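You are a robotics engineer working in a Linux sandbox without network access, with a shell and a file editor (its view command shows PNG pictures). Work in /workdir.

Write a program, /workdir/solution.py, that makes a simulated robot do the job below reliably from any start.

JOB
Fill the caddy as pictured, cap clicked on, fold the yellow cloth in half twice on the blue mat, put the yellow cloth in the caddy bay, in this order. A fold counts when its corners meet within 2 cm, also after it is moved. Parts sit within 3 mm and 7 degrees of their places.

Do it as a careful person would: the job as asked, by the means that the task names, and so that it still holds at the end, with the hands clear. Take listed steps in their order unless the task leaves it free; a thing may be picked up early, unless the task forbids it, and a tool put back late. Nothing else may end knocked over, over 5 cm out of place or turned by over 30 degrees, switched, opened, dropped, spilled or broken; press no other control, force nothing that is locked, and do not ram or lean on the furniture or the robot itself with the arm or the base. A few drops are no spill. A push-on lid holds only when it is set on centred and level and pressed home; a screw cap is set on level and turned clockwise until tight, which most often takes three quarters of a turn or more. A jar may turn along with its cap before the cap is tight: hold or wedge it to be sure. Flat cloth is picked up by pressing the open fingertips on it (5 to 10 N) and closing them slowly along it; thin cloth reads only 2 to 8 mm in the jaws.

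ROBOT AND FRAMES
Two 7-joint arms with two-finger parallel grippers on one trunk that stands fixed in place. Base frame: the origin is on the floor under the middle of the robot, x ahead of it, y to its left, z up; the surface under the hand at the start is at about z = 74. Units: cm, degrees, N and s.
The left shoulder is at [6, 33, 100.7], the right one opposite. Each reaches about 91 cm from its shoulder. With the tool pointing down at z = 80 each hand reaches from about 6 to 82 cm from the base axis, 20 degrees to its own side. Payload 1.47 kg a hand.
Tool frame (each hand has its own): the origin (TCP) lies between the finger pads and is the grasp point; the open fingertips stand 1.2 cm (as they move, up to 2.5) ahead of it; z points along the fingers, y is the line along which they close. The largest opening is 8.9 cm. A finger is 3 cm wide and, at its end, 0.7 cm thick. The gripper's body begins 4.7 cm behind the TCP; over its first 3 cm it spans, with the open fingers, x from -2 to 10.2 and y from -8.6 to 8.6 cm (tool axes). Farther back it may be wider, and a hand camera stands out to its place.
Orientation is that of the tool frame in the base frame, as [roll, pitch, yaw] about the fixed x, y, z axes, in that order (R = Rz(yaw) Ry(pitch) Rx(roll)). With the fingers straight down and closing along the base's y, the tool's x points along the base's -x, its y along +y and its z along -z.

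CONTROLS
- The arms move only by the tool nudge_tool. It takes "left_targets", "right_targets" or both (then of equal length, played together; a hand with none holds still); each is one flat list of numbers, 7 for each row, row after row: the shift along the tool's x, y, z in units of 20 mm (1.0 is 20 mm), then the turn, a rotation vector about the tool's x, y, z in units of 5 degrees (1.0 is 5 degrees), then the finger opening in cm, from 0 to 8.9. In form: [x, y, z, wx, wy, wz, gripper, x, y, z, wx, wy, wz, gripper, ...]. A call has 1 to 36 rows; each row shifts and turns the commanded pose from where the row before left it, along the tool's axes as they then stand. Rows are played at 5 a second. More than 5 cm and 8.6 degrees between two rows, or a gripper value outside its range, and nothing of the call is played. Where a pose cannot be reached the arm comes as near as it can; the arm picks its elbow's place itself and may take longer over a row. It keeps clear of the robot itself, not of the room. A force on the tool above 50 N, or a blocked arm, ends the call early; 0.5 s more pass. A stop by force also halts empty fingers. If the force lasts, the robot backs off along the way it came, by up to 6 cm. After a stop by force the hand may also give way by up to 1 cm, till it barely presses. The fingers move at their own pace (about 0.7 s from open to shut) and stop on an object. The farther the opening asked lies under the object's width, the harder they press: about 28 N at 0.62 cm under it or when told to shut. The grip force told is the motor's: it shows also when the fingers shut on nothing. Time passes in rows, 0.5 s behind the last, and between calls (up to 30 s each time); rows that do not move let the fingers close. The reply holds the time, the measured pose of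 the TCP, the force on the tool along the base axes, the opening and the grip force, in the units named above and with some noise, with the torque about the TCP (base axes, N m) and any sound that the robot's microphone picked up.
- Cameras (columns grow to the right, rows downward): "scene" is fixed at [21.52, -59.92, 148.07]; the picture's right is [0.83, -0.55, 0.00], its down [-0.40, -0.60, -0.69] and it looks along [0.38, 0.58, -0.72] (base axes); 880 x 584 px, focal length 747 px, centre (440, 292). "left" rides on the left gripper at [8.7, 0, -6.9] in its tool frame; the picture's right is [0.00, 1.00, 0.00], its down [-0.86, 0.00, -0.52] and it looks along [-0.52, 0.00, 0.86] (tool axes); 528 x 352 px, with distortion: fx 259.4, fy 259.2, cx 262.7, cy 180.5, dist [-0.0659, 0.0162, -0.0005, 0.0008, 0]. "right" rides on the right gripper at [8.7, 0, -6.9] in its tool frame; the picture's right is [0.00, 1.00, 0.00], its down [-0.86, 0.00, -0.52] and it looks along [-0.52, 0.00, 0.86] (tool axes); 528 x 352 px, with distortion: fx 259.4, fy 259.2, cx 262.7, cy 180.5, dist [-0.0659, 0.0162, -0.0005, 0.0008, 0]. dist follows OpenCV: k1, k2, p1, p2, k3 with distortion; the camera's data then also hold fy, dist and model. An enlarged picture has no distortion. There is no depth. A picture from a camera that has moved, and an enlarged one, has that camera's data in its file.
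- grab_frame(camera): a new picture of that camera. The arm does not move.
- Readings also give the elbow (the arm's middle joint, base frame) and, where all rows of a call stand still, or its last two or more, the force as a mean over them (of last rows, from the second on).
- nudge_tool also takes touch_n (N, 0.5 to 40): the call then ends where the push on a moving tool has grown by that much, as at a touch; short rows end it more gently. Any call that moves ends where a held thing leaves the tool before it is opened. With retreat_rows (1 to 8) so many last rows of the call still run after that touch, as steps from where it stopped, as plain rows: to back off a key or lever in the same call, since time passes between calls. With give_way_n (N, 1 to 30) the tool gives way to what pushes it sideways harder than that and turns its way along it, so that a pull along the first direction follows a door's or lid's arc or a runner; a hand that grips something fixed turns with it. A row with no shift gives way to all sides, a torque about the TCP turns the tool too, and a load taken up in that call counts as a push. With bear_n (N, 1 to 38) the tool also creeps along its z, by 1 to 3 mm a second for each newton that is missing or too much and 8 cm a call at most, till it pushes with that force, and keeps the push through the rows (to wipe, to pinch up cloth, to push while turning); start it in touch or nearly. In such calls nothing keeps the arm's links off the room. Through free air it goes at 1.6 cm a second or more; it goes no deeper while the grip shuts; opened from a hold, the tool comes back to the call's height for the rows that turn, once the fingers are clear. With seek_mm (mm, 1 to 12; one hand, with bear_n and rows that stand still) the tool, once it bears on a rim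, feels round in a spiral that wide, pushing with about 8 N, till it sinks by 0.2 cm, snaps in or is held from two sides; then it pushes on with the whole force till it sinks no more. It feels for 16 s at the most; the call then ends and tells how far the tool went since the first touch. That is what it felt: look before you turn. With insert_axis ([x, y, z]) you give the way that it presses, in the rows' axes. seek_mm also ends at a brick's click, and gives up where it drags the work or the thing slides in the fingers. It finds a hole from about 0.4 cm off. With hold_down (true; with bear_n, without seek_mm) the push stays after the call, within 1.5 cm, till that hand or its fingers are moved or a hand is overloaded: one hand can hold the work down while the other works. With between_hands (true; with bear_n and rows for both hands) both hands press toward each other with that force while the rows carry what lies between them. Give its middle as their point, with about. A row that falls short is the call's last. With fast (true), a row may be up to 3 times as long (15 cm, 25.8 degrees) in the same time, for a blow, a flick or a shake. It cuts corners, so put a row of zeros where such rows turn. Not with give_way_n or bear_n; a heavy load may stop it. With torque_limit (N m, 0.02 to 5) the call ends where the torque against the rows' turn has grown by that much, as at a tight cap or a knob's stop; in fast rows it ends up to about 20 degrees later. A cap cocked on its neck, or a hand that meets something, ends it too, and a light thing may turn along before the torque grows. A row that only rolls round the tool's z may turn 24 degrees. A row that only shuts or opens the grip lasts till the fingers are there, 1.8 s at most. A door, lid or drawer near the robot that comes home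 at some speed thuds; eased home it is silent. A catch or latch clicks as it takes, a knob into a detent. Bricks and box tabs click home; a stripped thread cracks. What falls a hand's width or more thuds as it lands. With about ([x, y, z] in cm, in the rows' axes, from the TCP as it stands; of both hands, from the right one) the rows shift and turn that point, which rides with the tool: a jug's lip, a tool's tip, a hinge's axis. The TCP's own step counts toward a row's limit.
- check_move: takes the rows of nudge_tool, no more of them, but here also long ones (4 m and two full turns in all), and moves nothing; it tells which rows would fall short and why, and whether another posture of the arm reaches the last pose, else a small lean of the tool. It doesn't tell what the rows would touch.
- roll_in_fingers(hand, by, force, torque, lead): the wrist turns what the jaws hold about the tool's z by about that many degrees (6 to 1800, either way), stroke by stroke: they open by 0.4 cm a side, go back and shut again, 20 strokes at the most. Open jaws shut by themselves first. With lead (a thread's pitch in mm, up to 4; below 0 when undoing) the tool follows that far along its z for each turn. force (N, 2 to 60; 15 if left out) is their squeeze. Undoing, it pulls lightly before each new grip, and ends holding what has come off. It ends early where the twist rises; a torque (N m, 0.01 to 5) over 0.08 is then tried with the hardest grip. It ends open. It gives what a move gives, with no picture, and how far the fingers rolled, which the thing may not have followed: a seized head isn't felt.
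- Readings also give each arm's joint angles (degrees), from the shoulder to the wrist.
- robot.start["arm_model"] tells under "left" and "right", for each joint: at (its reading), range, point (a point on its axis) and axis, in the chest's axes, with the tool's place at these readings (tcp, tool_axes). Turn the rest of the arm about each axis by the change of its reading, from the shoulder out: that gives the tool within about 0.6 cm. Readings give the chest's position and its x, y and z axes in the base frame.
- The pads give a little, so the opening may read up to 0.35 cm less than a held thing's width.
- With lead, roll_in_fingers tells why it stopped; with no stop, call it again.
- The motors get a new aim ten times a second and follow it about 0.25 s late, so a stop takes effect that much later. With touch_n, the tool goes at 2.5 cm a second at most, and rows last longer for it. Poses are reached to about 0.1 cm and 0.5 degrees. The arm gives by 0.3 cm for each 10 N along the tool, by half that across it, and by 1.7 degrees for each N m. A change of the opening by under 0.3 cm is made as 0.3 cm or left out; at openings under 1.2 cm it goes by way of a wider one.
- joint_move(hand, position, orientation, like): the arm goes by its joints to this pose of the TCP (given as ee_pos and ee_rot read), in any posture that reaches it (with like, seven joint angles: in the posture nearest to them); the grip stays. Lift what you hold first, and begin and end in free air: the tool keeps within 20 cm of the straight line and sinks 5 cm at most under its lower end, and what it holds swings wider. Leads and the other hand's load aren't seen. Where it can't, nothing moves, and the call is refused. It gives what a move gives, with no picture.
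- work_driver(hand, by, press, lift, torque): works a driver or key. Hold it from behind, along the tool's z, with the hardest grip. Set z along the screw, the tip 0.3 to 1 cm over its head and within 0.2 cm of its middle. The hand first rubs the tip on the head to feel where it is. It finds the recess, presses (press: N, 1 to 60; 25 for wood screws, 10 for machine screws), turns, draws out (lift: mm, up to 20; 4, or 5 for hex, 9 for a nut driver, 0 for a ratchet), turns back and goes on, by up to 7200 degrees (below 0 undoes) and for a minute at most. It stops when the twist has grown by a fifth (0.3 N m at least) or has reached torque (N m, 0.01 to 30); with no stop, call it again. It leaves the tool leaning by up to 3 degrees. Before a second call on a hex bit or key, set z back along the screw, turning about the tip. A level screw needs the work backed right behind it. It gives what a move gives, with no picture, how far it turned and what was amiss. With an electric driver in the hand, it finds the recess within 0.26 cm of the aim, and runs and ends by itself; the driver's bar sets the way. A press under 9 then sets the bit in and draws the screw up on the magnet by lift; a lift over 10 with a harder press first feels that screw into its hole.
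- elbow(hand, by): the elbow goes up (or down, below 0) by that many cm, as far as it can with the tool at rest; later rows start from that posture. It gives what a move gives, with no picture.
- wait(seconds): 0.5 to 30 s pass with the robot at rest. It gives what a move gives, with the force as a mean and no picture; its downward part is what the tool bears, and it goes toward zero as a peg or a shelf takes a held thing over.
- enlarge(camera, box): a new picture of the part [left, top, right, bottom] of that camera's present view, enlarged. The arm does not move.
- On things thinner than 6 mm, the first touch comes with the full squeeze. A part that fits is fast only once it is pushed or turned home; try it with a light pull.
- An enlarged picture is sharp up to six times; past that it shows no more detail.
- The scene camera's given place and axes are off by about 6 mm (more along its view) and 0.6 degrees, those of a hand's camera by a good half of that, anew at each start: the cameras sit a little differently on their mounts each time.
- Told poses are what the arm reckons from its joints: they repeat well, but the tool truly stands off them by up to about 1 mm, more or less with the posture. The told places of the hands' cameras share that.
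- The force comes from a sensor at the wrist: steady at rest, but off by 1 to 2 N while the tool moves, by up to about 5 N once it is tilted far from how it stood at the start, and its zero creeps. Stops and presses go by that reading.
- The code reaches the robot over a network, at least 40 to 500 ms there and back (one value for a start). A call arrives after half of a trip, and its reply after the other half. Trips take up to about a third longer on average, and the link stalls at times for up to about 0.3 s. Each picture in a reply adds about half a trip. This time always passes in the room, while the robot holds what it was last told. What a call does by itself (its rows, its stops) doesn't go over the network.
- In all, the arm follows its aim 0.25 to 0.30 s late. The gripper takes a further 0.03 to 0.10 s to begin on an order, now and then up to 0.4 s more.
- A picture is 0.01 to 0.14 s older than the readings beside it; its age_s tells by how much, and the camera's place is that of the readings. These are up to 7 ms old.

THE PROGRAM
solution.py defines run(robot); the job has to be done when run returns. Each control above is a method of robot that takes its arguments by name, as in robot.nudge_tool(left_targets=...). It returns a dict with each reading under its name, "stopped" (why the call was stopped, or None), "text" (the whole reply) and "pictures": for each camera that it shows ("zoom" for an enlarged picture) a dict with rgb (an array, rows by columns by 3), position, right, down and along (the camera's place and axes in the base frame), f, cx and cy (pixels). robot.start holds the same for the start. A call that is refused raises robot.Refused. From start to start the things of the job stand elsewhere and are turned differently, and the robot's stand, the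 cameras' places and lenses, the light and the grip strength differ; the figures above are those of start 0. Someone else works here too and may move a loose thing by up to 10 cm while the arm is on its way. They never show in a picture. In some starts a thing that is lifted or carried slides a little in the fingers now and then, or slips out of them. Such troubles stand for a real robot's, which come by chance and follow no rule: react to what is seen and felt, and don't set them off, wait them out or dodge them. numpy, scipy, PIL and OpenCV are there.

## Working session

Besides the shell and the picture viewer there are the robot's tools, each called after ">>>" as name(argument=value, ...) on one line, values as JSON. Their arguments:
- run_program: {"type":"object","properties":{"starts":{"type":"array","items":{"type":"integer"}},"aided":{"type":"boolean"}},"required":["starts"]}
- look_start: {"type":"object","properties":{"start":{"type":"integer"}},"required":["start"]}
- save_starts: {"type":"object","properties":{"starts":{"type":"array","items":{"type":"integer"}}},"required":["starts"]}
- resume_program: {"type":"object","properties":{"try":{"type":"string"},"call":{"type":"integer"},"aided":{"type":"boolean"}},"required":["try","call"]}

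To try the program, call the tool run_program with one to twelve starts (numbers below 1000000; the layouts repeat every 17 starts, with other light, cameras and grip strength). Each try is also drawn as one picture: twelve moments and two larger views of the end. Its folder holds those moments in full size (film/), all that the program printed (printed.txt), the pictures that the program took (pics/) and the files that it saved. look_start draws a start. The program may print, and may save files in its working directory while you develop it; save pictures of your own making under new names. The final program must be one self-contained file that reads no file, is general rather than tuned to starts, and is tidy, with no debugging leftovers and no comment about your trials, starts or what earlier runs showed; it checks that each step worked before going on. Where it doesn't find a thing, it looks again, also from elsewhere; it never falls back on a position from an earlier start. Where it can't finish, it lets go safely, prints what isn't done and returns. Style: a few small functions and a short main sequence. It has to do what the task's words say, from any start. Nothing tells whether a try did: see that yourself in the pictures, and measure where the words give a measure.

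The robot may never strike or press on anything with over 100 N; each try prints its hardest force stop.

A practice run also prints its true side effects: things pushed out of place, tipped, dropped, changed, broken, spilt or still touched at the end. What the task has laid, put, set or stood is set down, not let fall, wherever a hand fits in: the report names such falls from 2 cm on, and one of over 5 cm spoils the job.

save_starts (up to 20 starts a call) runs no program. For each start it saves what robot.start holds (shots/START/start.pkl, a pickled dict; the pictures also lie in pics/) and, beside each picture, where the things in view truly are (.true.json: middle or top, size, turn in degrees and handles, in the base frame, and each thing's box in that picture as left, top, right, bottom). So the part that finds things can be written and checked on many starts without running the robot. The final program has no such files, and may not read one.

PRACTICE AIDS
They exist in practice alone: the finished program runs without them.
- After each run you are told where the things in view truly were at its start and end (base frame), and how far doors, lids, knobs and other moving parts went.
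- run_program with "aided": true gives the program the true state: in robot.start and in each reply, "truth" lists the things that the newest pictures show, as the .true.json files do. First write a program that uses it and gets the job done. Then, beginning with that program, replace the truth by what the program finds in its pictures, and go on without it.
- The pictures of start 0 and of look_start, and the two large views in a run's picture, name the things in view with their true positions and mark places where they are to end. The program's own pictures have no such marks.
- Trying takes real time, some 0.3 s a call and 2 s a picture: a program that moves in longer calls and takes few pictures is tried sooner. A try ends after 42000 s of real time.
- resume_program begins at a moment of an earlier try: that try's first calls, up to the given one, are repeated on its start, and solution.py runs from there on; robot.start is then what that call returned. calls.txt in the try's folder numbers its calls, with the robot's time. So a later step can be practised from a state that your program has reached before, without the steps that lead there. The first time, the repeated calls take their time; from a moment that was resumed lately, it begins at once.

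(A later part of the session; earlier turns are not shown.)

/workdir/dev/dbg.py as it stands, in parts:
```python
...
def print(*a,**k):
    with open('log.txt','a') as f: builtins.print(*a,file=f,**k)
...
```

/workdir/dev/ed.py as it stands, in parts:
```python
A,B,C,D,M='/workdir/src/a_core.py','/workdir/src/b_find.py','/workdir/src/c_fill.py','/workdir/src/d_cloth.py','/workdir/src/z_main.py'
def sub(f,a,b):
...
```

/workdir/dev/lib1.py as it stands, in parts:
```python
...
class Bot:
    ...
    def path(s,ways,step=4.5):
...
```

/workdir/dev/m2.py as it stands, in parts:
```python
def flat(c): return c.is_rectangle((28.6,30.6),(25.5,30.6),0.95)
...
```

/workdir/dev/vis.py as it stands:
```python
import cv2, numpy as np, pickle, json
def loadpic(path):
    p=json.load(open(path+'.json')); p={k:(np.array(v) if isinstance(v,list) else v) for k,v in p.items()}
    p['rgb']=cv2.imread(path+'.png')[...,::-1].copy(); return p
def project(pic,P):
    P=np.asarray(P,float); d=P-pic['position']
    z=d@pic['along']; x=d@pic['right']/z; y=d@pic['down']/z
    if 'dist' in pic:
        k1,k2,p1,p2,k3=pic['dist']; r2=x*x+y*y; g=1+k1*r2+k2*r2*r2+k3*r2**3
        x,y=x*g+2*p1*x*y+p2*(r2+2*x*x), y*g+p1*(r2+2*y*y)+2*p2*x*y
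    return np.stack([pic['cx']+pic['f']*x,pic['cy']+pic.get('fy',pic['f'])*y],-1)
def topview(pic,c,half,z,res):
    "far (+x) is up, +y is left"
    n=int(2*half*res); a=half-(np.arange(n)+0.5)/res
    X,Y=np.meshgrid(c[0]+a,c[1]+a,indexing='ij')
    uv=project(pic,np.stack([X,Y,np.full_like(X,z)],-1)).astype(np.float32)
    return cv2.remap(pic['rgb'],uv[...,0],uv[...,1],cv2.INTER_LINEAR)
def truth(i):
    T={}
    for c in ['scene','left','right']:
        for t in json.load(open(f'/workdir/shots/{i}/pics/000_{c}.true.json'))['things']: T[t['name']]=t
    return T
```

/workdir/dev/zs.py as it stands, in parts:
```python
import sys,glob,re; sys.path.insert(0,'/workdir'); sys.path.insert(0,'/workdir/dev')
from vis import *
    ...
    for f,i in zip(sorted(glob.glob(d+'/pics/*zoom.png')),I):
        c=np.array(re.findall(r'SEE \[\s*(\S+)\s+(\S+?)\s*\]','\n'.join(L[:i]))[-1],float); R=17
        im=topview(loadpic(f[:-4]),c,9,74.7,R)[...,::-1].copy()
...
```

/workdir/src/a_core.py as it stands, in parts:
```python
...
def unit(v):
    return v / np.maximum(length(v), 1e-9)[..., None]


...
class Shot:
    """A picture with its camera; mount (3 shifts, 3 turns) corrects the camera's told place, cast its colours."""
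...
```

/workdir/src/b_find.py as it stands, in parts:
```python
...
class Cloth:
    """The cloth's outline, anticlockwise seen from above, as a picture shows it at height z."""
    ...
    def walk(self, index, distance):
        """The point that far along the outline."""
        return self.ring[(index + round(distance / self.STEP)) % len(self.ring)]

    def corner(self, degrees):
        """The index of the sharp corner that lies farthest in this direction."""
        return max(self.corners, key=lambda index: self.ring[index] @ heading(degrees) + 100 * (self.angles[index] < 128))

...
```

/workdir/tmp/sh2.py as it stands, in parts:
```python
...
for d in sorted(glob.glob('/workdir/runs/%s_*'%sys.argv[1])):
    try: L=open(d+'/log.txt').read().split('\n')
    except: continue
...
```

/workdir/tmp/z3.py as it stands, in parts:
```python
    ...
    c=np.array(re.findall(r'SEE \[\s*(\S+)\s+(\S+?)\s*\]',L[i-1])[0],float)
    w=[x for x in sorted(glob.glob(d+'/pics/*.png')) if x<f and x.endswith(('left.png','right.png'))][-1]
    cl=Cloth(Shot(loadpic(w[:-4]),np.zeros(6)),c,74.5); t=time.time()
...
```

```bash
cd /workdir; cat > tmp/sk.py <<'E'
import sys,glob,re,time; sys.path.insert(0,'/workdir'); sys.path.insert(0,'/workdir/dev')
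from vis import *
g={}; exec(open('src/a_core.py').read()+open('src/b_find.py').read(),g); globals().update({k:v for k,v in g.items() if not k.startswith('__')})
def C(l): return np.array([[float(v) for v in t.split(',')] for t in l.split('|')[1].split()])
def direction(c,i,a,b):
    return np.mean([unit(c.walk(i,b-k*np.sign(b))-c.walk(i,a+k*np.sign(b))) for k in (0,0.5,1,1.5,2)],0)
for d in sorted(glob.glob('/workdir/runs/04[56]_*')):
    L=open(d+'/log.txt').read().split('\n'); fs=[f for f in sorted(glob.glob(d+'/pics/*.png')) if '/000_' not in f and f.endswith(('left.png','right.png'))]
    mount=np.array([l for l in L if l.startswith('CAL')][-1].split('[')[1].split(']')[0].split(),float)[5:]
    for i,l in enumerate(L):
        if l.startswith('FOLD1') and 'hangs' in ''.join(L[i:i+4]):
            fl=[x for x in L[:i] if 'SEE' in x][-1]; flat=C(fl); s=C([x for x in L[i:] if 'SEE' in x][0])
            f=fs[int(fl.split('#')[1])]; c=np.array(re.findall(r'SEE \[\s*(\S+)\s+(\S+?)\s*\]',fl)[0],float)
            cl=Cloth(Shot(loadpic(f[:-4]),mount*('right' in f)),c,74.2)
            o=np.argsort(flat[:,0]); n=o[:2][np.argsort(flat[o[:2],1])]; fa=o[2:][np.argsort(flat[o[2:],1])]
            out=[]
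            for a,b in ((3,20),(2,15),(4,22)):
                r=[]
                for way in (1,-1):
                    k=cl.corner(cl.turn-way*135); r.append(way*(90-np.degrees(np.arccos(direction(cl,k,way*a,way*b)@direction(cl,k,-way*4,-way*25)))))
                out.append('%5.1f'%-np.mean(r))
            print(d[-11:].replace('_start',':'),f[-9:-4],'odd' if n[0]%2 else 'even',*out,'shear %.1f'%(s[fa]-s[n])[:,0].mean())
E
python3 tmp/sk.py
```

```text
/045:0 right odd   1.5   1.7   1.4 shear -1.1
/045:1 right even  -1.3  -1.3  -1.3 shear 0.2
045:11 right even  -0.6  -0.7  -0.5 shear 0.2
045:14 right even  -0.3  -0.4  -0.4 shear 0.3
045:16 right even  -1.3  -1.3  -1.1 shear 0.6
/045:2 right odd   1.2   0.5   1.4 shear -0.7
/045:3 right even  -1.3  -1.3  -1.1 shear 0.4
/045:4 right even  -1.2  -1.8  -1.1 shear 0.2
/045:5 right even  -0.3  -0.2  -0.4 shear 0.1
/045:7 right odd   1.2   0.9   1.1 shear -0.8
/045:8 right odd   1.5   1.9   1.5 shear -1.5
/045:9 right odd   0.8   0.9   0.9 shear -0.4
046:34 right odd   0.6   0.8   0.5 shear -0.6
046:40 right odd   2.2   2.1   2.2 shear -1.7
046:41 right even  -1.5  -1.7  -1.5 shear 0.4
046:42 right even  -0.3  -0.5  -0.0 shear 0.0
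046:42 right odd   0.2   0.8   0.5 shear -1.4
046:45 right even  -1.0  -1.3  -0.8 shear 0.2
046:46 right even  -1.0  -1.0  -1.1 shear -0.1
046:47 right even  -0.4  -0.5  -0.5 shear 0.2
046:49 right odd   1.6   1.4   1.7 shear -1.0
046:49 right odd   0.4   0.1   0.7 shear -0.7
046:50 right even  -1.9  -1.9  -1.8 shear 0.6
046:50 right even  -2.1  -1.0  -3.8 shear 0.9
```

```bash
cd /workdir; wc -l src/*.py dev/*.py; cat src/a_core.py
```

```text
   298 src/a_core.py
   271 src/b_find.py
   405 src/c_fill.py
   441 src/d_cloth.py
    27 src/z_main.py
    16 dev/data.py
    30 dev/dbg.py
    52 dev/dry.py
    15 dev/e1.py
    10 dev/e10.py
    17 dev/e11.py
    29 dev/e12.py
     5 dev/e13.py
    12 dev/e14.py
    10 dev/e15.py
     4 dev/e16.py
    19 dev/e17.py
    25 dev/e18.py
     9 dev/e19.py
    18 dev/e2.py
    14 dev/e20.py
    27 dev/e3.py
    17 dev/e4.py
    27 dev/e5.py
    17 dev/e6.py
    17 dev/e7.py
    50 dev/e8.py
    65 dev/e9.py
     3 dev/ed.py
    29 dev/f1.py
    16 dev/f2.py
    20 dev/kin.py
    85 dev/lib0.py
   100 dev/lib1.py
    15 dev/lib2.py
    77 dev/lib3.py
    50 dev/lib4.py
    41 dev/lib5.py
     7 dev/m1.py
    21 dev/m2.py
    10 dev/m3.py
    18 dev/m4.py
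    17 dev/m5.py
    36 dev/mock.py
    10 dev/mon.py
     8 dev/pairs.py
    24 dev/pairs2.py
    28 dev/pairs3.py
    14 dev/seq.py
    41 dev/t_drop.py
    13 dev/t_flat.py
    11 dev/t_lie.py
    26 dev/t_loc.py
    24 dev/t_plan.py
    46 dev/t_turn.py
    24 dev/t_wide.py
    28 dev/tab.py
     2 dev/v.py
    22 dev/vis.py
     9 dev/x0.py
    25 dev/x1.py
    17 dev/x2.py
    13 dev/zs.py
  2877 total
"""Fill the cleaning caddy, fold the yellow cloth twice on the blue mat and lay it in the caddy's bay.

Units are cm, degrees and N, in the base frame.  A hand's attitude is a yaw (where its camera side
points) and a lean (a level vector, in degrees, toward which the fingertips swing out).
"""
import re
from collections import namedtuple
from itertools import product

import cv2
import numpy as np
from scipy.ndimage import gaussian_filter1d, minimum_filter1d
from scipy.optimize import least_squares
from scipy.spatial.transform import Rotation

TABLE = 74.0
HANDS = ("left", "right")
SHOULDER = {"left": np.array([6, 33, 100.7]), "right": np.array([6, -33, 100.7])}
WRIST_BACK, WRIST_REACH = 24, 68.5
OPEN, GIVE = 8.9, 0.042
CARRY = TABLE + 19
PARK = {"left": np.array([35, 46, 104.0]), "right": np.array([42, -24, 104.0])}
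CAMERA, CLEAR_SIGHT = np.array([8.7, 0, -6.9]), np.array([-0.33, 0, 0.944])
UPRIGHT = np.zeros(2)
AHEAD, LEFT, UP = np.array([1.0, 0]), np.array([0, 1.0]), np.array([0, 0, 1.0])


class Stuck(Exception):
    """A step could not be finished."""


class Upset(Exception):
    """A move was cut short by a knock, a slip or the arm's reach."""


# ---------------------------------------------------------------- geometry

def at(xy, z):
    return np.array([xy[0], xy[1], z], float)


def at_level(vectors):
    return np.c_[vectors, np.zeros(len(vectors))]


def length(v):
    return np.linalg.norm(v, axis=-1)


def unit(v):
    return v / np.maximum(length(v), 1e-9)[..., None]


def angle(v):
    return np.degrees(np.arctan2(v[1], v[0]))


def heading(degrees):
    return np.stack([np.cos(np.radians(degrees)), np.sin(np.radians(degrees))], -1)


def wrap(degrees):
    return (degrees + 180) % 360 - 180


def across(v):
    """The level vector turned a quarter turn to the left."""
    return np.stack([-v[..., 1], v[..., 0]], -1)


def placed(points, pose):
    """Points given in a frame that stands at pose (x, y, yaw), in the base frame."""
    out = np.array(points, float)
    ahead = heading(pose[2])
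    out[..., :2] = pose[:2] + out[..., :1] * ahead + out[..., 1:2] * across(ahead)
    return out


def seen_from(pose, points):
    """The x and y of these points in a frame that stands at pose."""
    ahead = heading(pose[2])
    return (points[..., :2] - pose[:2]) @ np.stack([ahead, across(ahead)], -1)


def tool_axes(yaw, lean):
    swing = Rotation.from_rotvec([lean[1], -lean[0], 0], degrees=True)
    return (swing * Rotation.from_euler("xyz", [180, 0, yaw], degrees=True)).as_matrix()


def attitude(axes):
    """The yaw and lean of these tool axes."""
    lean = unit(axes[:2, 2]) * np.degrees(np.arccos(np.clip(-axes[2, 2], -1, 1)))
    return -angle((tool_axes(0, lean).T @ axes)[:, 0]), lean


def fingertip(opening):
    """How far the fingertips stand ahead of the TCP."""
    return 5.5 * np.sqrt(1 - ((opening / 2 - 0.9) / 5.5) ** 2) - 3


def reaches(hand, point, lean):
    wrist = point - WRIST_BACK * tool_axes(0, lean)[:, 2] - SHOULDER[hand]
    return length(wrist) <= WRIST_REACH


def lean_to_reach(hand, point, axis=None, lean=UPRIGHT):
    """This lean with the least added (along axis, else away from the shoulder) that brings the point within reach."""
    outward = unit(point[:2] - SHOULDER[hand][:2])
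    axis = outward if axis is None else axis * np.sign(axis @ outward)
    return lean + axis * next((tilt for tilt in range(40) if reaches(hand, point, lean + axis * tilt)), 40)


# ---------------------------------------------------------------- pictures

class Shot:
    """A picture with its camera; mount (3 shifts, 3 turns) corrects the camera's told place, cast its colours."""

    def __init__(self, picture, mount, cast=1):
        self.picture, self.cast = picture, cast
        self.rgb = np.ascontiguousarray(picture["rgb"], np.float32)
        self.remount(mount)

    def remount(self, mount):
        axes = np.array([self.picture[name] for name in ("right", "down", "along")], float)
        self.eye = np.array(self.picture["position"], float) + mount[:3] @ axes
        self.axes = Rotation.from_rotvec(mount[3:], degrees=True).as_matrix() @ axes

    def pixel(self, points):
        seen = (points - self.eye) @ self.axes.T
        x, y = np.moveaxis(np.clip(seen[..., :2] / np.maximum(seen[..., 2:], 0.1), -1.6, 1.6), -1, 0)
        k1, k2, p1, p2, k3 = self.picture.get("dist", [0] * 5)
        r2 = x * x + y * y
        gain = 1 + r2 * (k1 + r2 * (k2 + r2 * k3))
        x, y = (x * gain + 2 * p1 * x * y + p2 * (r2 + 2 * x * x),
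                y * gain + 2 * p2 * x * y + p1 * (r2 + 2 * y * y))
        f = self.picture["f"]
        return np.stack([self.picture["cx"] + f * x, self.picture["cy"] + self.picture.get("fy", f) * y], -1)

    def colour(self, points):
        """The colours at these points; black outside the picture."""
        pixels = self.pixel(points).astype(np.float32).reshape(-1, 2)
        padded = np.resize(pixels, (len(pixels) // 1000 + 1, 1000, 2))
        colours = cv2.remap(self.rgb, padded, None, cv2.INTER_LINEAR).reshape(-1, 3)
        return colours[:len(pixels)].reshape(points.shape) / self.cast


def grid(centre, half, step, z):
    """Points on a level square, indexed by x, then y."""
    offsets = np.arange(-half, half + step / 2, step)
    x, y = np.meshgrid(centre[0] + offsets, centre[1] + offsets, indexing="ij")
    return np.stack([x, y, np.full_like(x, z)], -1)


def has_colour(rgb, hue, spread, saturation):
    hsv = cv2.cvtColor(np.ascontiguousarray(rgb, np.float32).reshape(-1, 1, 3), cv2.COLOR_RGB2HSV).reshape(rgb.shape)
    return (abs(wrap(hsv[..., 0] - hue)) < spread) & (hsv[..., 1] > saturation) & (hsv[..., 2] > 30)


# ---------------------------------------------------------------- arms

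class Arms:
    """Moves the hands through waypoints: dicts with any of p, xy, z, yaw, lean and grip."""

    FIELDS = {"p": slice(0, 3), "xy": slice(0, 2), "z": 2, "yaw": 3, "lean": slice(4, 6), "grip": 6}

    def __init__(self, robot):
        self.robot, self.reply = robot, robot.start
        self.grip = {hand: min(self.width(hand), OPEN) for hand in HANDS}
        self.mount, self.cast = {hand: np.zeros(6) for hand in HANDS}, {hand: 1 for hand in HANDS}
        self.aimed, self.clicked, self.watching = {}, False, None

    def position(self, hand):
        return np.array(self.reply[hand + "_ee_pos"], float)

    def width(self, hand):
        return self.reply[hand + "_gripper_width"]

    def force(self, hand):
        return np.array(self.reply[hand + "_wrist_force"], float)

    def state(self, hand):
        """x, y, z, yaw, lean (2) and grip that the next row starts from."""
        if hand in self.aimed:
            return self.aimed[hand].copy()
        yaw, lean = attitude(Rotation.from_euler("xyz", self.reply[hand + "_ee_rot"], degrees=True).as_matrix())
        wound = self.reply[hand + "_joint angles"][6] * (1 if hand == "left" else -1)
        wound += angle(self.position(hand) - SHOULDER[hand])
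        return np.r_[self.position(hand), wound + wrap(yaw - wound), lean, self.grip[hand]]

    def _path(self, ways, step, turn=7):
        now = {hand: self.state(hand) for hand in ways}
        path = {hand: [] for hand in ways}
        for waypoints in zip(*ways.values()):
            goal = {hand: now[hand].copy() for hand in ways}
            for hand, waypoint in zip(ways, waypoints):
                for name, value in waypoint.items():
                    goal[hand][self.FIELDS[name]] = value
            gaps = [goal[hand] - now[hand] for hand in ways]
            count = int(max(max(length(gap[:3]) / step, length(gap[3:6]) / turn) for gap in gaps)) + 1
            for hand in ways:
                states = np.linspace(now[hand], goal[hand], count + 1)[1:]
                states[:, 6] = goal[hand][6]
                path[hand] += list(states)
            now = goal
        return path

    def _rows(self, hand, states):
        rows, before = [], self.state(hand)
        for state in states:
            axes = tool_axes(before[3], before[4:6])
            turn = Rotation.from_matrix(axes.T @ tool_axes(state[3], state[4:6])).as_rotvec(degrees=True)
            rows += [*(state[:3] - before[:3]) @ axes / 2, *turn / 5, state[6]]
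            before = state
        return [float(number) for number in rows]

    def move(self, ways, step=4.5, **options):
        """Plays the hands' waypoints together; False if a touch that was asked for ended the move."""
        path = self._path(ways, step)
        for first in range(0, len(next(iter(path.values()))), 36):
            piece = {hand: states[first:first + 36] for hand, states in path.items()}
            rows = {hand + "_targets": self._rows(hand, states) for hand, states in piece.items()}
            self.reply = self.robot.nudge_tool(**rows, **options)
            self.clicked |= re.search("heard:.*(snap|click)", self.reply["text"]) is not None
            for hand, states in piece.items():
                self.grip[hand], self.aimed[hand] = states[-1][6], states[-1]
                pressing = length(self.force(hand)) > 4 and length(self.position(hand) - states[-1][:3]) < 3
                if self.reply["stopped"] or "bear_n" in options or not pressing:
                    del self.aimed[hand]
                if "bear_n" in options and not self.reply["stopped"]:
                    self.aimed[hand] = self.state(hand) - np.eye(7)[2] * GIVE * options["bear_n"]
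            if self.reply["stopped"]:
                if "seek_mm" in options or "touch_n" in options and "as much as was asked" in self.reply["stopped"]:
                    return False
                raise Upset(self.reply["stopped"])
            if "out of reach" in self.reply["text"] and any(length(self.position(hand) - piece[hand][-1][:3]) > 3 for hand in piece):
                raise Upset("a hand fell short")
        return True

    def go(self, hand, *waypoints, **options):
        return self.move({hand: waypoints}, **options)

    def can(self, ways):
        """Whether the hands would get through these waypoints."""
        rows = {hand + "_targets": self._rows(hand, states) for hand, states in self._path(ways, 9, 14).items()}
        return "fall short" not in self.robot.check_move(**rows)["text"]

    def unwind(self, hand, point, yaw):
        """Goes to the point with the elbow up and the wrist in the middle of its range."""
        side = 1 if hand == "left" else -1
        swing = -side * float(angle(point - SHOULDER[hand]))
        self.aimed.pop(hand, None)
        try:
            self.reply = self.robot.joint_move(hand=hand, position=[float(v) for v in point], orientation=[180, 0, yaw],
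                                               like=[swing, 0, 0, 115, 0, 65, swing + side * yaw])
        except self.robot.Refused:
            self.go(hand, dict(p=point, yaw=yaw, lean=UPRIGHT))

    def look(self, hand):
        self.watching = hand
        return Shot(self.robot.grab_frame(camera=hand)["pictures"][hand], self.mount[hand], self.cast[hand])

    def enlarge(self, shot, points):
        """An enlarged picture of these points in the last shot."""
        hand, pixels = self.watching, np.clip(shot.pixel(points.reshape(-1, 3)), 0, shot.rgb.shape[1::-1])
        box = [int(number) for number in (*pixels.min(0), *pixels.max(0))]
        return Shot(self.robot.enlarge(camera=hand, box=box)["pictures"]["zoom"], self.mount[hand], self.cast[hand])

    def look_at(self, hand, xy, distance=44, yaw=0):
        """A picture from that far off, with xy in the middle of what the fingers leave free."""
        for tilt in range(45):
            lean = heading(yaw) * 15 + unit(xy - SHOULDER[hand][:2]) * tilt
            point = at(xy, TABLE) - tool_axes(yaw, lean) @ (CAMERA + distance * CLEAR_SIGHT)
            if reaches(hand, point, lean):
                break
        self.rise(hand)
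        self.go(hand, dict(p=point, yaw=yaw, lean=lean, grip=OPEN))
        return self.look(hand)

    def above(self, hand, z):
        """The waypoint over the hand's place, at least this high."""
        point = at(self.position(hand), max(self.position(hand)[2], z))
        return dict(p=point, lean=lean_to_reach(hand, point, lean=self.state(hand)[4:6]))

    def rise(self, hand):
        if self.position(hand)[2] < CARRY - 1:
            self.go(hand, self.above(hand, CARRY))

    def park(self, hand):
        self.rise(hand)
        if length(self.position(hand) - PARK[hand]) > 1:
            self.go(hand, dict(p=PARK[hand], yaw=0, lean=UPRIGHT, grip=OPEN))
            if abs(self.reply[hand + "_joint angles"][2]) > 15:
                self.unwind(hand, PARK[hand], 0)

    def park_all_but(self, *busy):
        for hand in HANDS:
            if hand not in busy:
                self.park(hand)
```

```bash
cd /workdir; cat src/b_find.py
```

```text
# ---------------------------------------------------------------- finding the caddy, the mat and the parts

# bands: (bottom, top, radius, top face in sight, has the part's colour); socket: place in the row of rings
Part = namedtuple("Part", "name radius height holds colour bands socket ring")
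POT = Part("putty pot", 2.35, 4.2, [5.2], (132, 35, 0.2), [(3.35, 4.2, 2.35, True, True)], 6.59, 2.54)
SWAB = Part("swab tube", 1.3, 8.0, [6.3, 8], (26, 9, 0.45),
            [(7.0, 8.0, 1.3, True, True), (3.0, 5.9, 1.2, False, True)], 1.28, 1.48)
BRUSH = Part("dust brush", 1.05, 8.8, [5.6, 7.4, 9], (354, 27, 0.36),
             [(0.15, 5.2, 0.85, False, True), (6.2, 8.2, 1.05, True, False)], -2.615, 1.13)
SPRAY = Part("screen spray", 1.7, 10.6, [6.8, 8.4], (200, 11, 0.2),
             [(0.15, 2.7, 1.67, False, True), (7.3, 7.8, 1.67, True, True)], -7.12, 1.94)
CAP = Part("spray cap", 1.3, 2.8, [3.3], (223, 12, 0.2), [(0.1, 2.7, 1.3, True, True)], -7.12, None)
Sighting = namedtuple("Sighting", "score foot axis")
SURE, LIKELY = 1.08, 0.9
WIDE, SNUG = 1.8, 0.7
SOCKETED = (POT, SWAB, BRUSH, SPRAY)
SOCKET_ROW, DIVIDER, BAY = 9.59, 6.13, -3.5
RIM = np.array([9.65, 13.14])
FLOOR, RING_TOP, RIM_TOP = TABLE + 0.4, TABLE + 2.36, TABLE + 2.6
MAT_HALF, MAT_TOP = np.array([19.0, 20.5]), TABLE + 0.1
RACK = np.array([9, -48.5])
MAT_BLUE = (215, 14, 0.35)


def best_of(scored):
    return max(scored, key=lambda one: one.score)


def caddy_lines():
    """Points on the bright top edges of the caddy (rings, rim, divider) and the level normals there."""
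    points, normals = [], []
    for part in SOCKETED:
        for normal in heading(np.arange(0, 360, 20 / part.ring)):
            points.append(at((part.socket, SOCKET_ROW) + normal * part.ring, RING_TOP))
            normals.append(normal)
    for y in (RIM[1], DIVIDER, -RIM[1]):
        for x in np.arange(-8.5, 8.6, 0.5):
            points.append((x, y, RIM_TOP))
            normals.append(LEFT)
    for x in (RIM[0], -RIM[0]):
        for y in np.arange(-12, 12.1, 0.5):
            points.append((x, y, RIM_TOP))
            normals.append(AHEAD)
    return np.array(points), at_level(normals)


CADDY_POINTS, CADDY_NORMALS = caddy_lines()


def on_caddy(points, pose):
    """Caddy points in the base frame; pose is x, y, yaw and two slopes, for it may rest on the mat's edge."""
    points = np.array(points, float)
    points[..., 2] += (points[..., :2] @ pose[3:] + abs(pose[3:]) @ RIM) / 100
    return placed(points, pose)


def match_caddy(shots, near, half, yaws):
    """The caddy's rough pose: where its edges best cover the pictures' thin bright lines."""
    step, size = 0.2, 85
    plan = grid(near, half + size * step, step, RIM_TOP)
    greys = [np.log(shot.colour(plan).min(-1) + 20) for shot in shots]
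    lines = sum(np.minimum(cv2.morphologyEx(grey, cv2.MORPH_TOPHAT, np.ones((5, 5), np.uint8)), 0.2) for grey in greys)
    lines = cv2.GaussianBlur(lines, (0, 0), 1) - cv2.GaussianBlur(lines, (0, 0), 4)
    best = (-np.inf, None)
    for yaw in yaws:
        cells = np.rint(placed(CADDY_POINTS, np.array([0, 0, yaw]))[:, :2] / step).astype(int) + size
        stencil = np.zeros((2 * size + 1,) * 2, np.float32)
        stencil[tuple(cells.T)] = 1
        _, score, _, (j, i) = cv2.minMaxLoc(cv2.matchTemplate(lines, stencil, cv2.TM_CCORR))
        best = max(best, (score, (*plan[i + size, j + size, :2], yaw, 0, 0)))
    return np.array(best[1])


def trace_caddy(shot, pose, span):
    """Which of the caddy's edge points have a bright line within span of them, and its pixels."""
    offsets = np.arange(-span - 0.16, span + 0.17, 0.02)
    normals = placed(CADDY_NORMALS, np.array([0, 0, pose[2]]))
    probes = on_caddy(CADDY_POINTS, pose)[:, None] + normals[:, None] * offsets[:, None]
    grey = shot.colour(probes).min(-1)
    slope = np.gradient(np.log(grey + 20), axis=1) / 0.02
    rise, fall = slope[:, :-16], -slope[:, 16:]
    best = (np.minimum(rise, fall) + 0.3 * (rise + fall)).argmax(1)
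    rows = np.arange(len(best))
    seen = (np.minimum(rise, fall)[rows, best] > 0.25) & (grey.min(1) > 0) & (grey[rows, best + 8] > 70)
    return seen, shot.pixel(probes[rows, best + 8])[seen]


def edge_errors(shot, pose, seen, pixels):
    """How far (cm) the traced pixels lie beside the caddy's edges."""
    points = on_caddy(CADDY_POINTS[seen], pose)
    normals = placed(CADDY_NORMALS[seen], np.array([0, 0, pose[2]]))
    here = shot.pixel(points)
    square = across(shot.pixel(points + 0.1 * np.cross(normals, [0, 0, 1])) - here)
    scale = ((shot.pixel(points + 0.1 * normals) - here) * square).sum(1)
    return 0.1 * ((pixels - here) * square).sum(1) / np.where(scale == 0, 1, scale)


def fit_caddy(shots, pose, mount=None):
    """Refines the pose and, if given, the camera's mount; also tells the share of edge points that agree."""
    def errors(values):
        if mount is not None:
            for shot in shots:
                shot.remount(values[5:])
        return np.concatenate([(values[3:5] - pose[3:]) * stiffness, values[5:] * 0.2]
                              + [edge_errors(shot, values[:5], *trace) for shot, trace in zip(shots, traces)])

    stiffness = 1 if mount is None else 0.1
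    values, traces = np.r_[pose, [] if mount is None else mount], []
    for span in (0.9, 0.6, 0.3, 0.2):
        traces = [trace_caddy(shot, values[:5], span) for shot in shots]
        if sum(seen.sum() for seen, _ in traces) < 30:
            return values, 0
        values = least_squares(errors, values, loss="cauchy", f_scale=span / 5).x
    return values, (abs(errors(values)) < 0.08).sum() / len(CADDY_POINTS) / len(shots)


def follow_caddy(shot, last):
    """The caddy's pose in this picture, given where it stood last, or None."""
    rough = match_caddy([shot], last, 13, last[2] + np.arange(-42, 43, 3.0))
    pose, share = fit_caddy([shot], np.r_[rough[:3], last[3:]])
    return pose if share > 0.25 else None


def socket_of(part, caddy):
    return on_caddy([part.socket, SOCKET_ROW, FLOOR], caddy)


def find_mat(shots):
    """The middle of the mat, which lies square to the robot, or None."""
    step = 0.25
    plan = grid((60, 10), 50, step, TABLE + 0.1)
    blue = np.zeros(plan.shape[:2], bool)
    for shot in shots:
        blue |= has_colour(shot.colour(plan), *MAT_BLUE)
    size = np.rint(2 * MAT_HALF / step).astype(int)
    stencil = np.pad(np.ones(size, np.float32), 6, constant_values=-1)
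    _, score, _, (j, i) = cv2.minMaxLoc(cv2.matchTemplate(blue.astype(np.float32), stencil, cv2.TM_CCORR))
    return plan[i + 6, j + 6, :2] + MAT_HALF - step / 2 if score > 0.5 * size.prod() else None


def find_edge(shot, mat):
    """The x of the table's front edge: where its bright top ends in front of the mat."""
    plan = grid(mat - (22, 12), 6, 0.05, TABLE)[40:-65]
    grey = np.log(shot.colour(plan).mean(-1) + 20)
    return plan[3 + np.median(grey[6:] - grey[:-6], axis=1).argmax(), 0, 0]


def model_of(part, hidden, lying):
    """Short lines on the part's edges, the end (1: top, -1: foot) each belongs to, and points in its colour; x is toward the camera."""
    lines, coloured, near = [], [], at_level(heading(np.linspace(-70, 70, 9)))
    for bottom, top, radius, lid, tinted in part.bands:
        bottom = max(bottom, hidden)
        lines += [(n * radius + UP * z, np.cross(UP, n), end) for z, end in ((bottom, -(bottom < 0.2)), (top, lid)) for n in near]
        lines += [(n * radius + UP * z, UP, 0) for n in at_level([LEFT, -LEFT])
                  for z in np.arange(0.3 if lying and len(part.bands) == 1 else bottom + 0.25, top, 0.5)]
        if tinted:
            coloured += [n * radius * 0.9 + UP * z for n in near[1::2] for z in np.linspace(bottom, top, 5)[1:-1]]
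            coloured += [at(n * radius * 0.8, top) for n in heading(np.arange(-120, 121, 30)) if lid and not lying]
    return *map(np.array, zip(*lines)), np.array(coloured)


def part_frames(shot, feet, axes):
    sides = unit(np.cross(axes, shot.eye - feet))
    return np.stack([np.cross(sides, axes), sides, axes], 1)


def edge_steps(shot, feet, axes, model, margin):
    """How much the colour changes across each edge of the model; an end that faces the camera shows its far rim."""
    points, directions, ends, _ = model
    frames, facing = part_frames(shot, feet, axes), np.sign(((shot.eye - feet) * axes).sum(1))
    mirror = np.where((ends == facing[:, None])[..., None], (-1, 1, 1), 1)
    points = feet[:, None] + points * mirror @ frames
    aside = margin * unit(np.cross(directions * mirror @ frames, points - shot.eye))
    return length(np.log(shot.colour(points + aside) + 20) - np.log(shot.colour(points - aside) + 20))


def match_part(shots, part, feet, axes, hidden=0):
    """Of these poses for the part, the one that best fits all the pictures, refined; its lowest cm may be hidden."""
    feet, axes = (values.reshape(-1, 3) for values in np.broadcast_arrays(feet, axes))
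    model = model_of(part, hidden, lying=axes[0, 2] == 0)
    share = np.mean([has_colour(shot.colour(feet[:, None] + model[3] @ part_frames(shot, feet, axes)), *part.colour)
                     for shot in shots], (0, 2))
    if share.max() <= 0.4:
        return Sighting(0, feet[0], axes[0])
    feet, axes, share = (values[share > max(0.4, share.max() - 0.3)] for values in (feet, axes, share))

    def scores(feet, axes, margin):
        return np.minimum([edge_steps(shot, feet, axes, model, margin) / 0.4 for shot in shots], 1).mean((0, 2))

    best = (scores(feet, axes, 0.25) + 0.3 * share).argmax()
    foot, axis, share = feet[best], axes[best], share[best]
    for half, step, margin in ((0.4, 0.08, 0.12), (0.12, 0.02, 0.06)):
        turns = axis if axis[2] else at_level(heading(angle(axis) + np.linspace(-20, 20, 7) * half))
        feet, axes = (values.reshape(-1, 3) for values in np.broadcast_arrays(grid(foot, half, step, foot[2])[..., None, :], turns))
        best = np.sqrt([edge_steps(shot, feet, axes, model, margin) for shot in shots]).mean((0, 2)).argmax()
        foot, axis = feet[best], axes[best]
    return Sighting(scores(foot[None], axis[None], 0.2)[0] + 0.3 * share, foot, axis)


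def find_lying(shots, part, places):
    """How the part most likely lies on its side, with its first coloured band over one of these places."""
    places = places + UP * part.radius
    tinted = has_colour(shots[-1].colour(places + UP * 0.8 * part.radius), *part.colour)
    places = np.r_[places[:1], places[tinted][::1 + tinted.sum() // 3000]]
    axes = at_level(heading(np.arange(0, 360, 12)))
    return match_part(shots, part, places[:, None] - axes * sum(part.bands[0][:2]) / 2, axes)


# ---------------------------------------------------------------- finding the cloth

class Cloth:
    """The cloth's outline, anticlockwise seen from above, as a picture shows it at height z."""

    STEP = 0.1

    def __init__(self, shot, near, z):
        self.shot, self.z = shot, z
        plan = grid(near, 36, self.STEP, z)
        red, green, blue = np.moveaxis(shot.colour(plan), -1, 0)
        yellow = ((np.minimum(red, green) - blue) / (red + 15) > 0.4).astype(np.uint8)
        rings, _ = cv2.findContours(yellow, cv2.RETR_EXTERNAL, cv2.CHAIN_APPROX_NONE)
        ring = max(rings, key=cv2.contourArea, default=np.zeros((1, 1, 2), np.int32))
        self.area = cv2.contourArea(ring) * self.STEP ** 2
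        ring = gaussian_filter1d(plan[ring[:, 0, 1], ring[:, 0, 0], :2], 1.5, axis=0, mode="wrap")
        way = np.cumsum(length(ring - np.roll(ring, 1, 0))) + 1e-6
        even = np.arange(0, way[-1], self.STEP)
        self.ring = np.stack([np.interp(even, way, values, period=way[-1]) for values in ring.T], -1)
        self._measure()

    def _measure(self):
        """The box around the outline, and its corners with their angles."""
        middle, sides, turn = cv2.minAreaRect(self.ring.astype(np.float32))
        self.middle, self.turn = np.array(middle), (turn + 45) % 90 - 45
        self.depth, self.width = np.ptp(seen_from(np.r_[middle, self.turn], self.ring), axis=0)
        self.fullness = self.area / max(np.prod(sides), 1)
        index = np.arange(len(self.ring))
        self.angles = (angle((self.walk(index, -2.5) - self.ring).T) - angle((self.walk(index, 2.5) - self.ring).T)) % 360
        self.corners = np.flatnonzero(self.angles == minimum_filter1d(self.angles, 25, mode="wrap"))

    def walk(self, index, distance):
        """The point that far along the outline."""
        return self.ring[(index + round(distance / self.STEP)) % len(self.ring)]

    def corner(self, degrees):
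        """The index of the sharp corner that lies farthest in this direction."""
        return max(self.corners, key=lambda index: self.ring[index] @ heading(degrees) + 100 * (self.angles[index] < 128))

    def grip_at(self, index, way):
        """Where to pinch the edge that leaves this corner (way 1: anticlockwise), and the edge's direction."""
        tip = self.ring[index]
        along, side = (unit(self.walk(index, sign * 3.5) - self.walk(index, sign * 0.4)) for sign in (way, -way))
        inward = way * across(along)
        skew = np.clip(side @ along / max(side @ inward, 0.1), -0.2, 0.5)
        return tip + inward * 2.35 + along * (1 + 2.35 * skew), along

    def is_rectangle(self, width, depth, fullness):
        """Whether width and depth lie in these ranges and the outline fills so much of its box."""
        return width[0] < self.width < width[1] and depth[0] < self.depth < depth[1] and self.fullness > fullness

    def fringe(self, shot):
        """How far inside the outline the edges of the upper layers lie, as an enlarged picture shows them."""
        plan = grid(self.middle, 10, 0.05, self.z)
        grey, steps = np.log(shot.colour(plan)[..., :2].sum(-1) + 20), 0
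        for turn in np.arange(0, 180, 7.5):
            along, aside = np.moveaxis(seen_from(np.array([0, 0, turn]), grid((0, 0), 24, 1, 0)), -1, 0)
            line = np.exp(-along ** 2 / 200) * aside * (8 * np.exp(-aside ** 2 / 3) - np.exp(-aside ** 2 / 12))
            steps = np.maximum(steps, abs(cv2.filter2D(grey, -1, 2 * line / abs(line).sum())))
        ring = self.ring.astype(np.float32)
        return max((cv2.pointPolygonTest(ring, point[:2], True) for point in plan[steps > 0.045][::3]), default=0)
```

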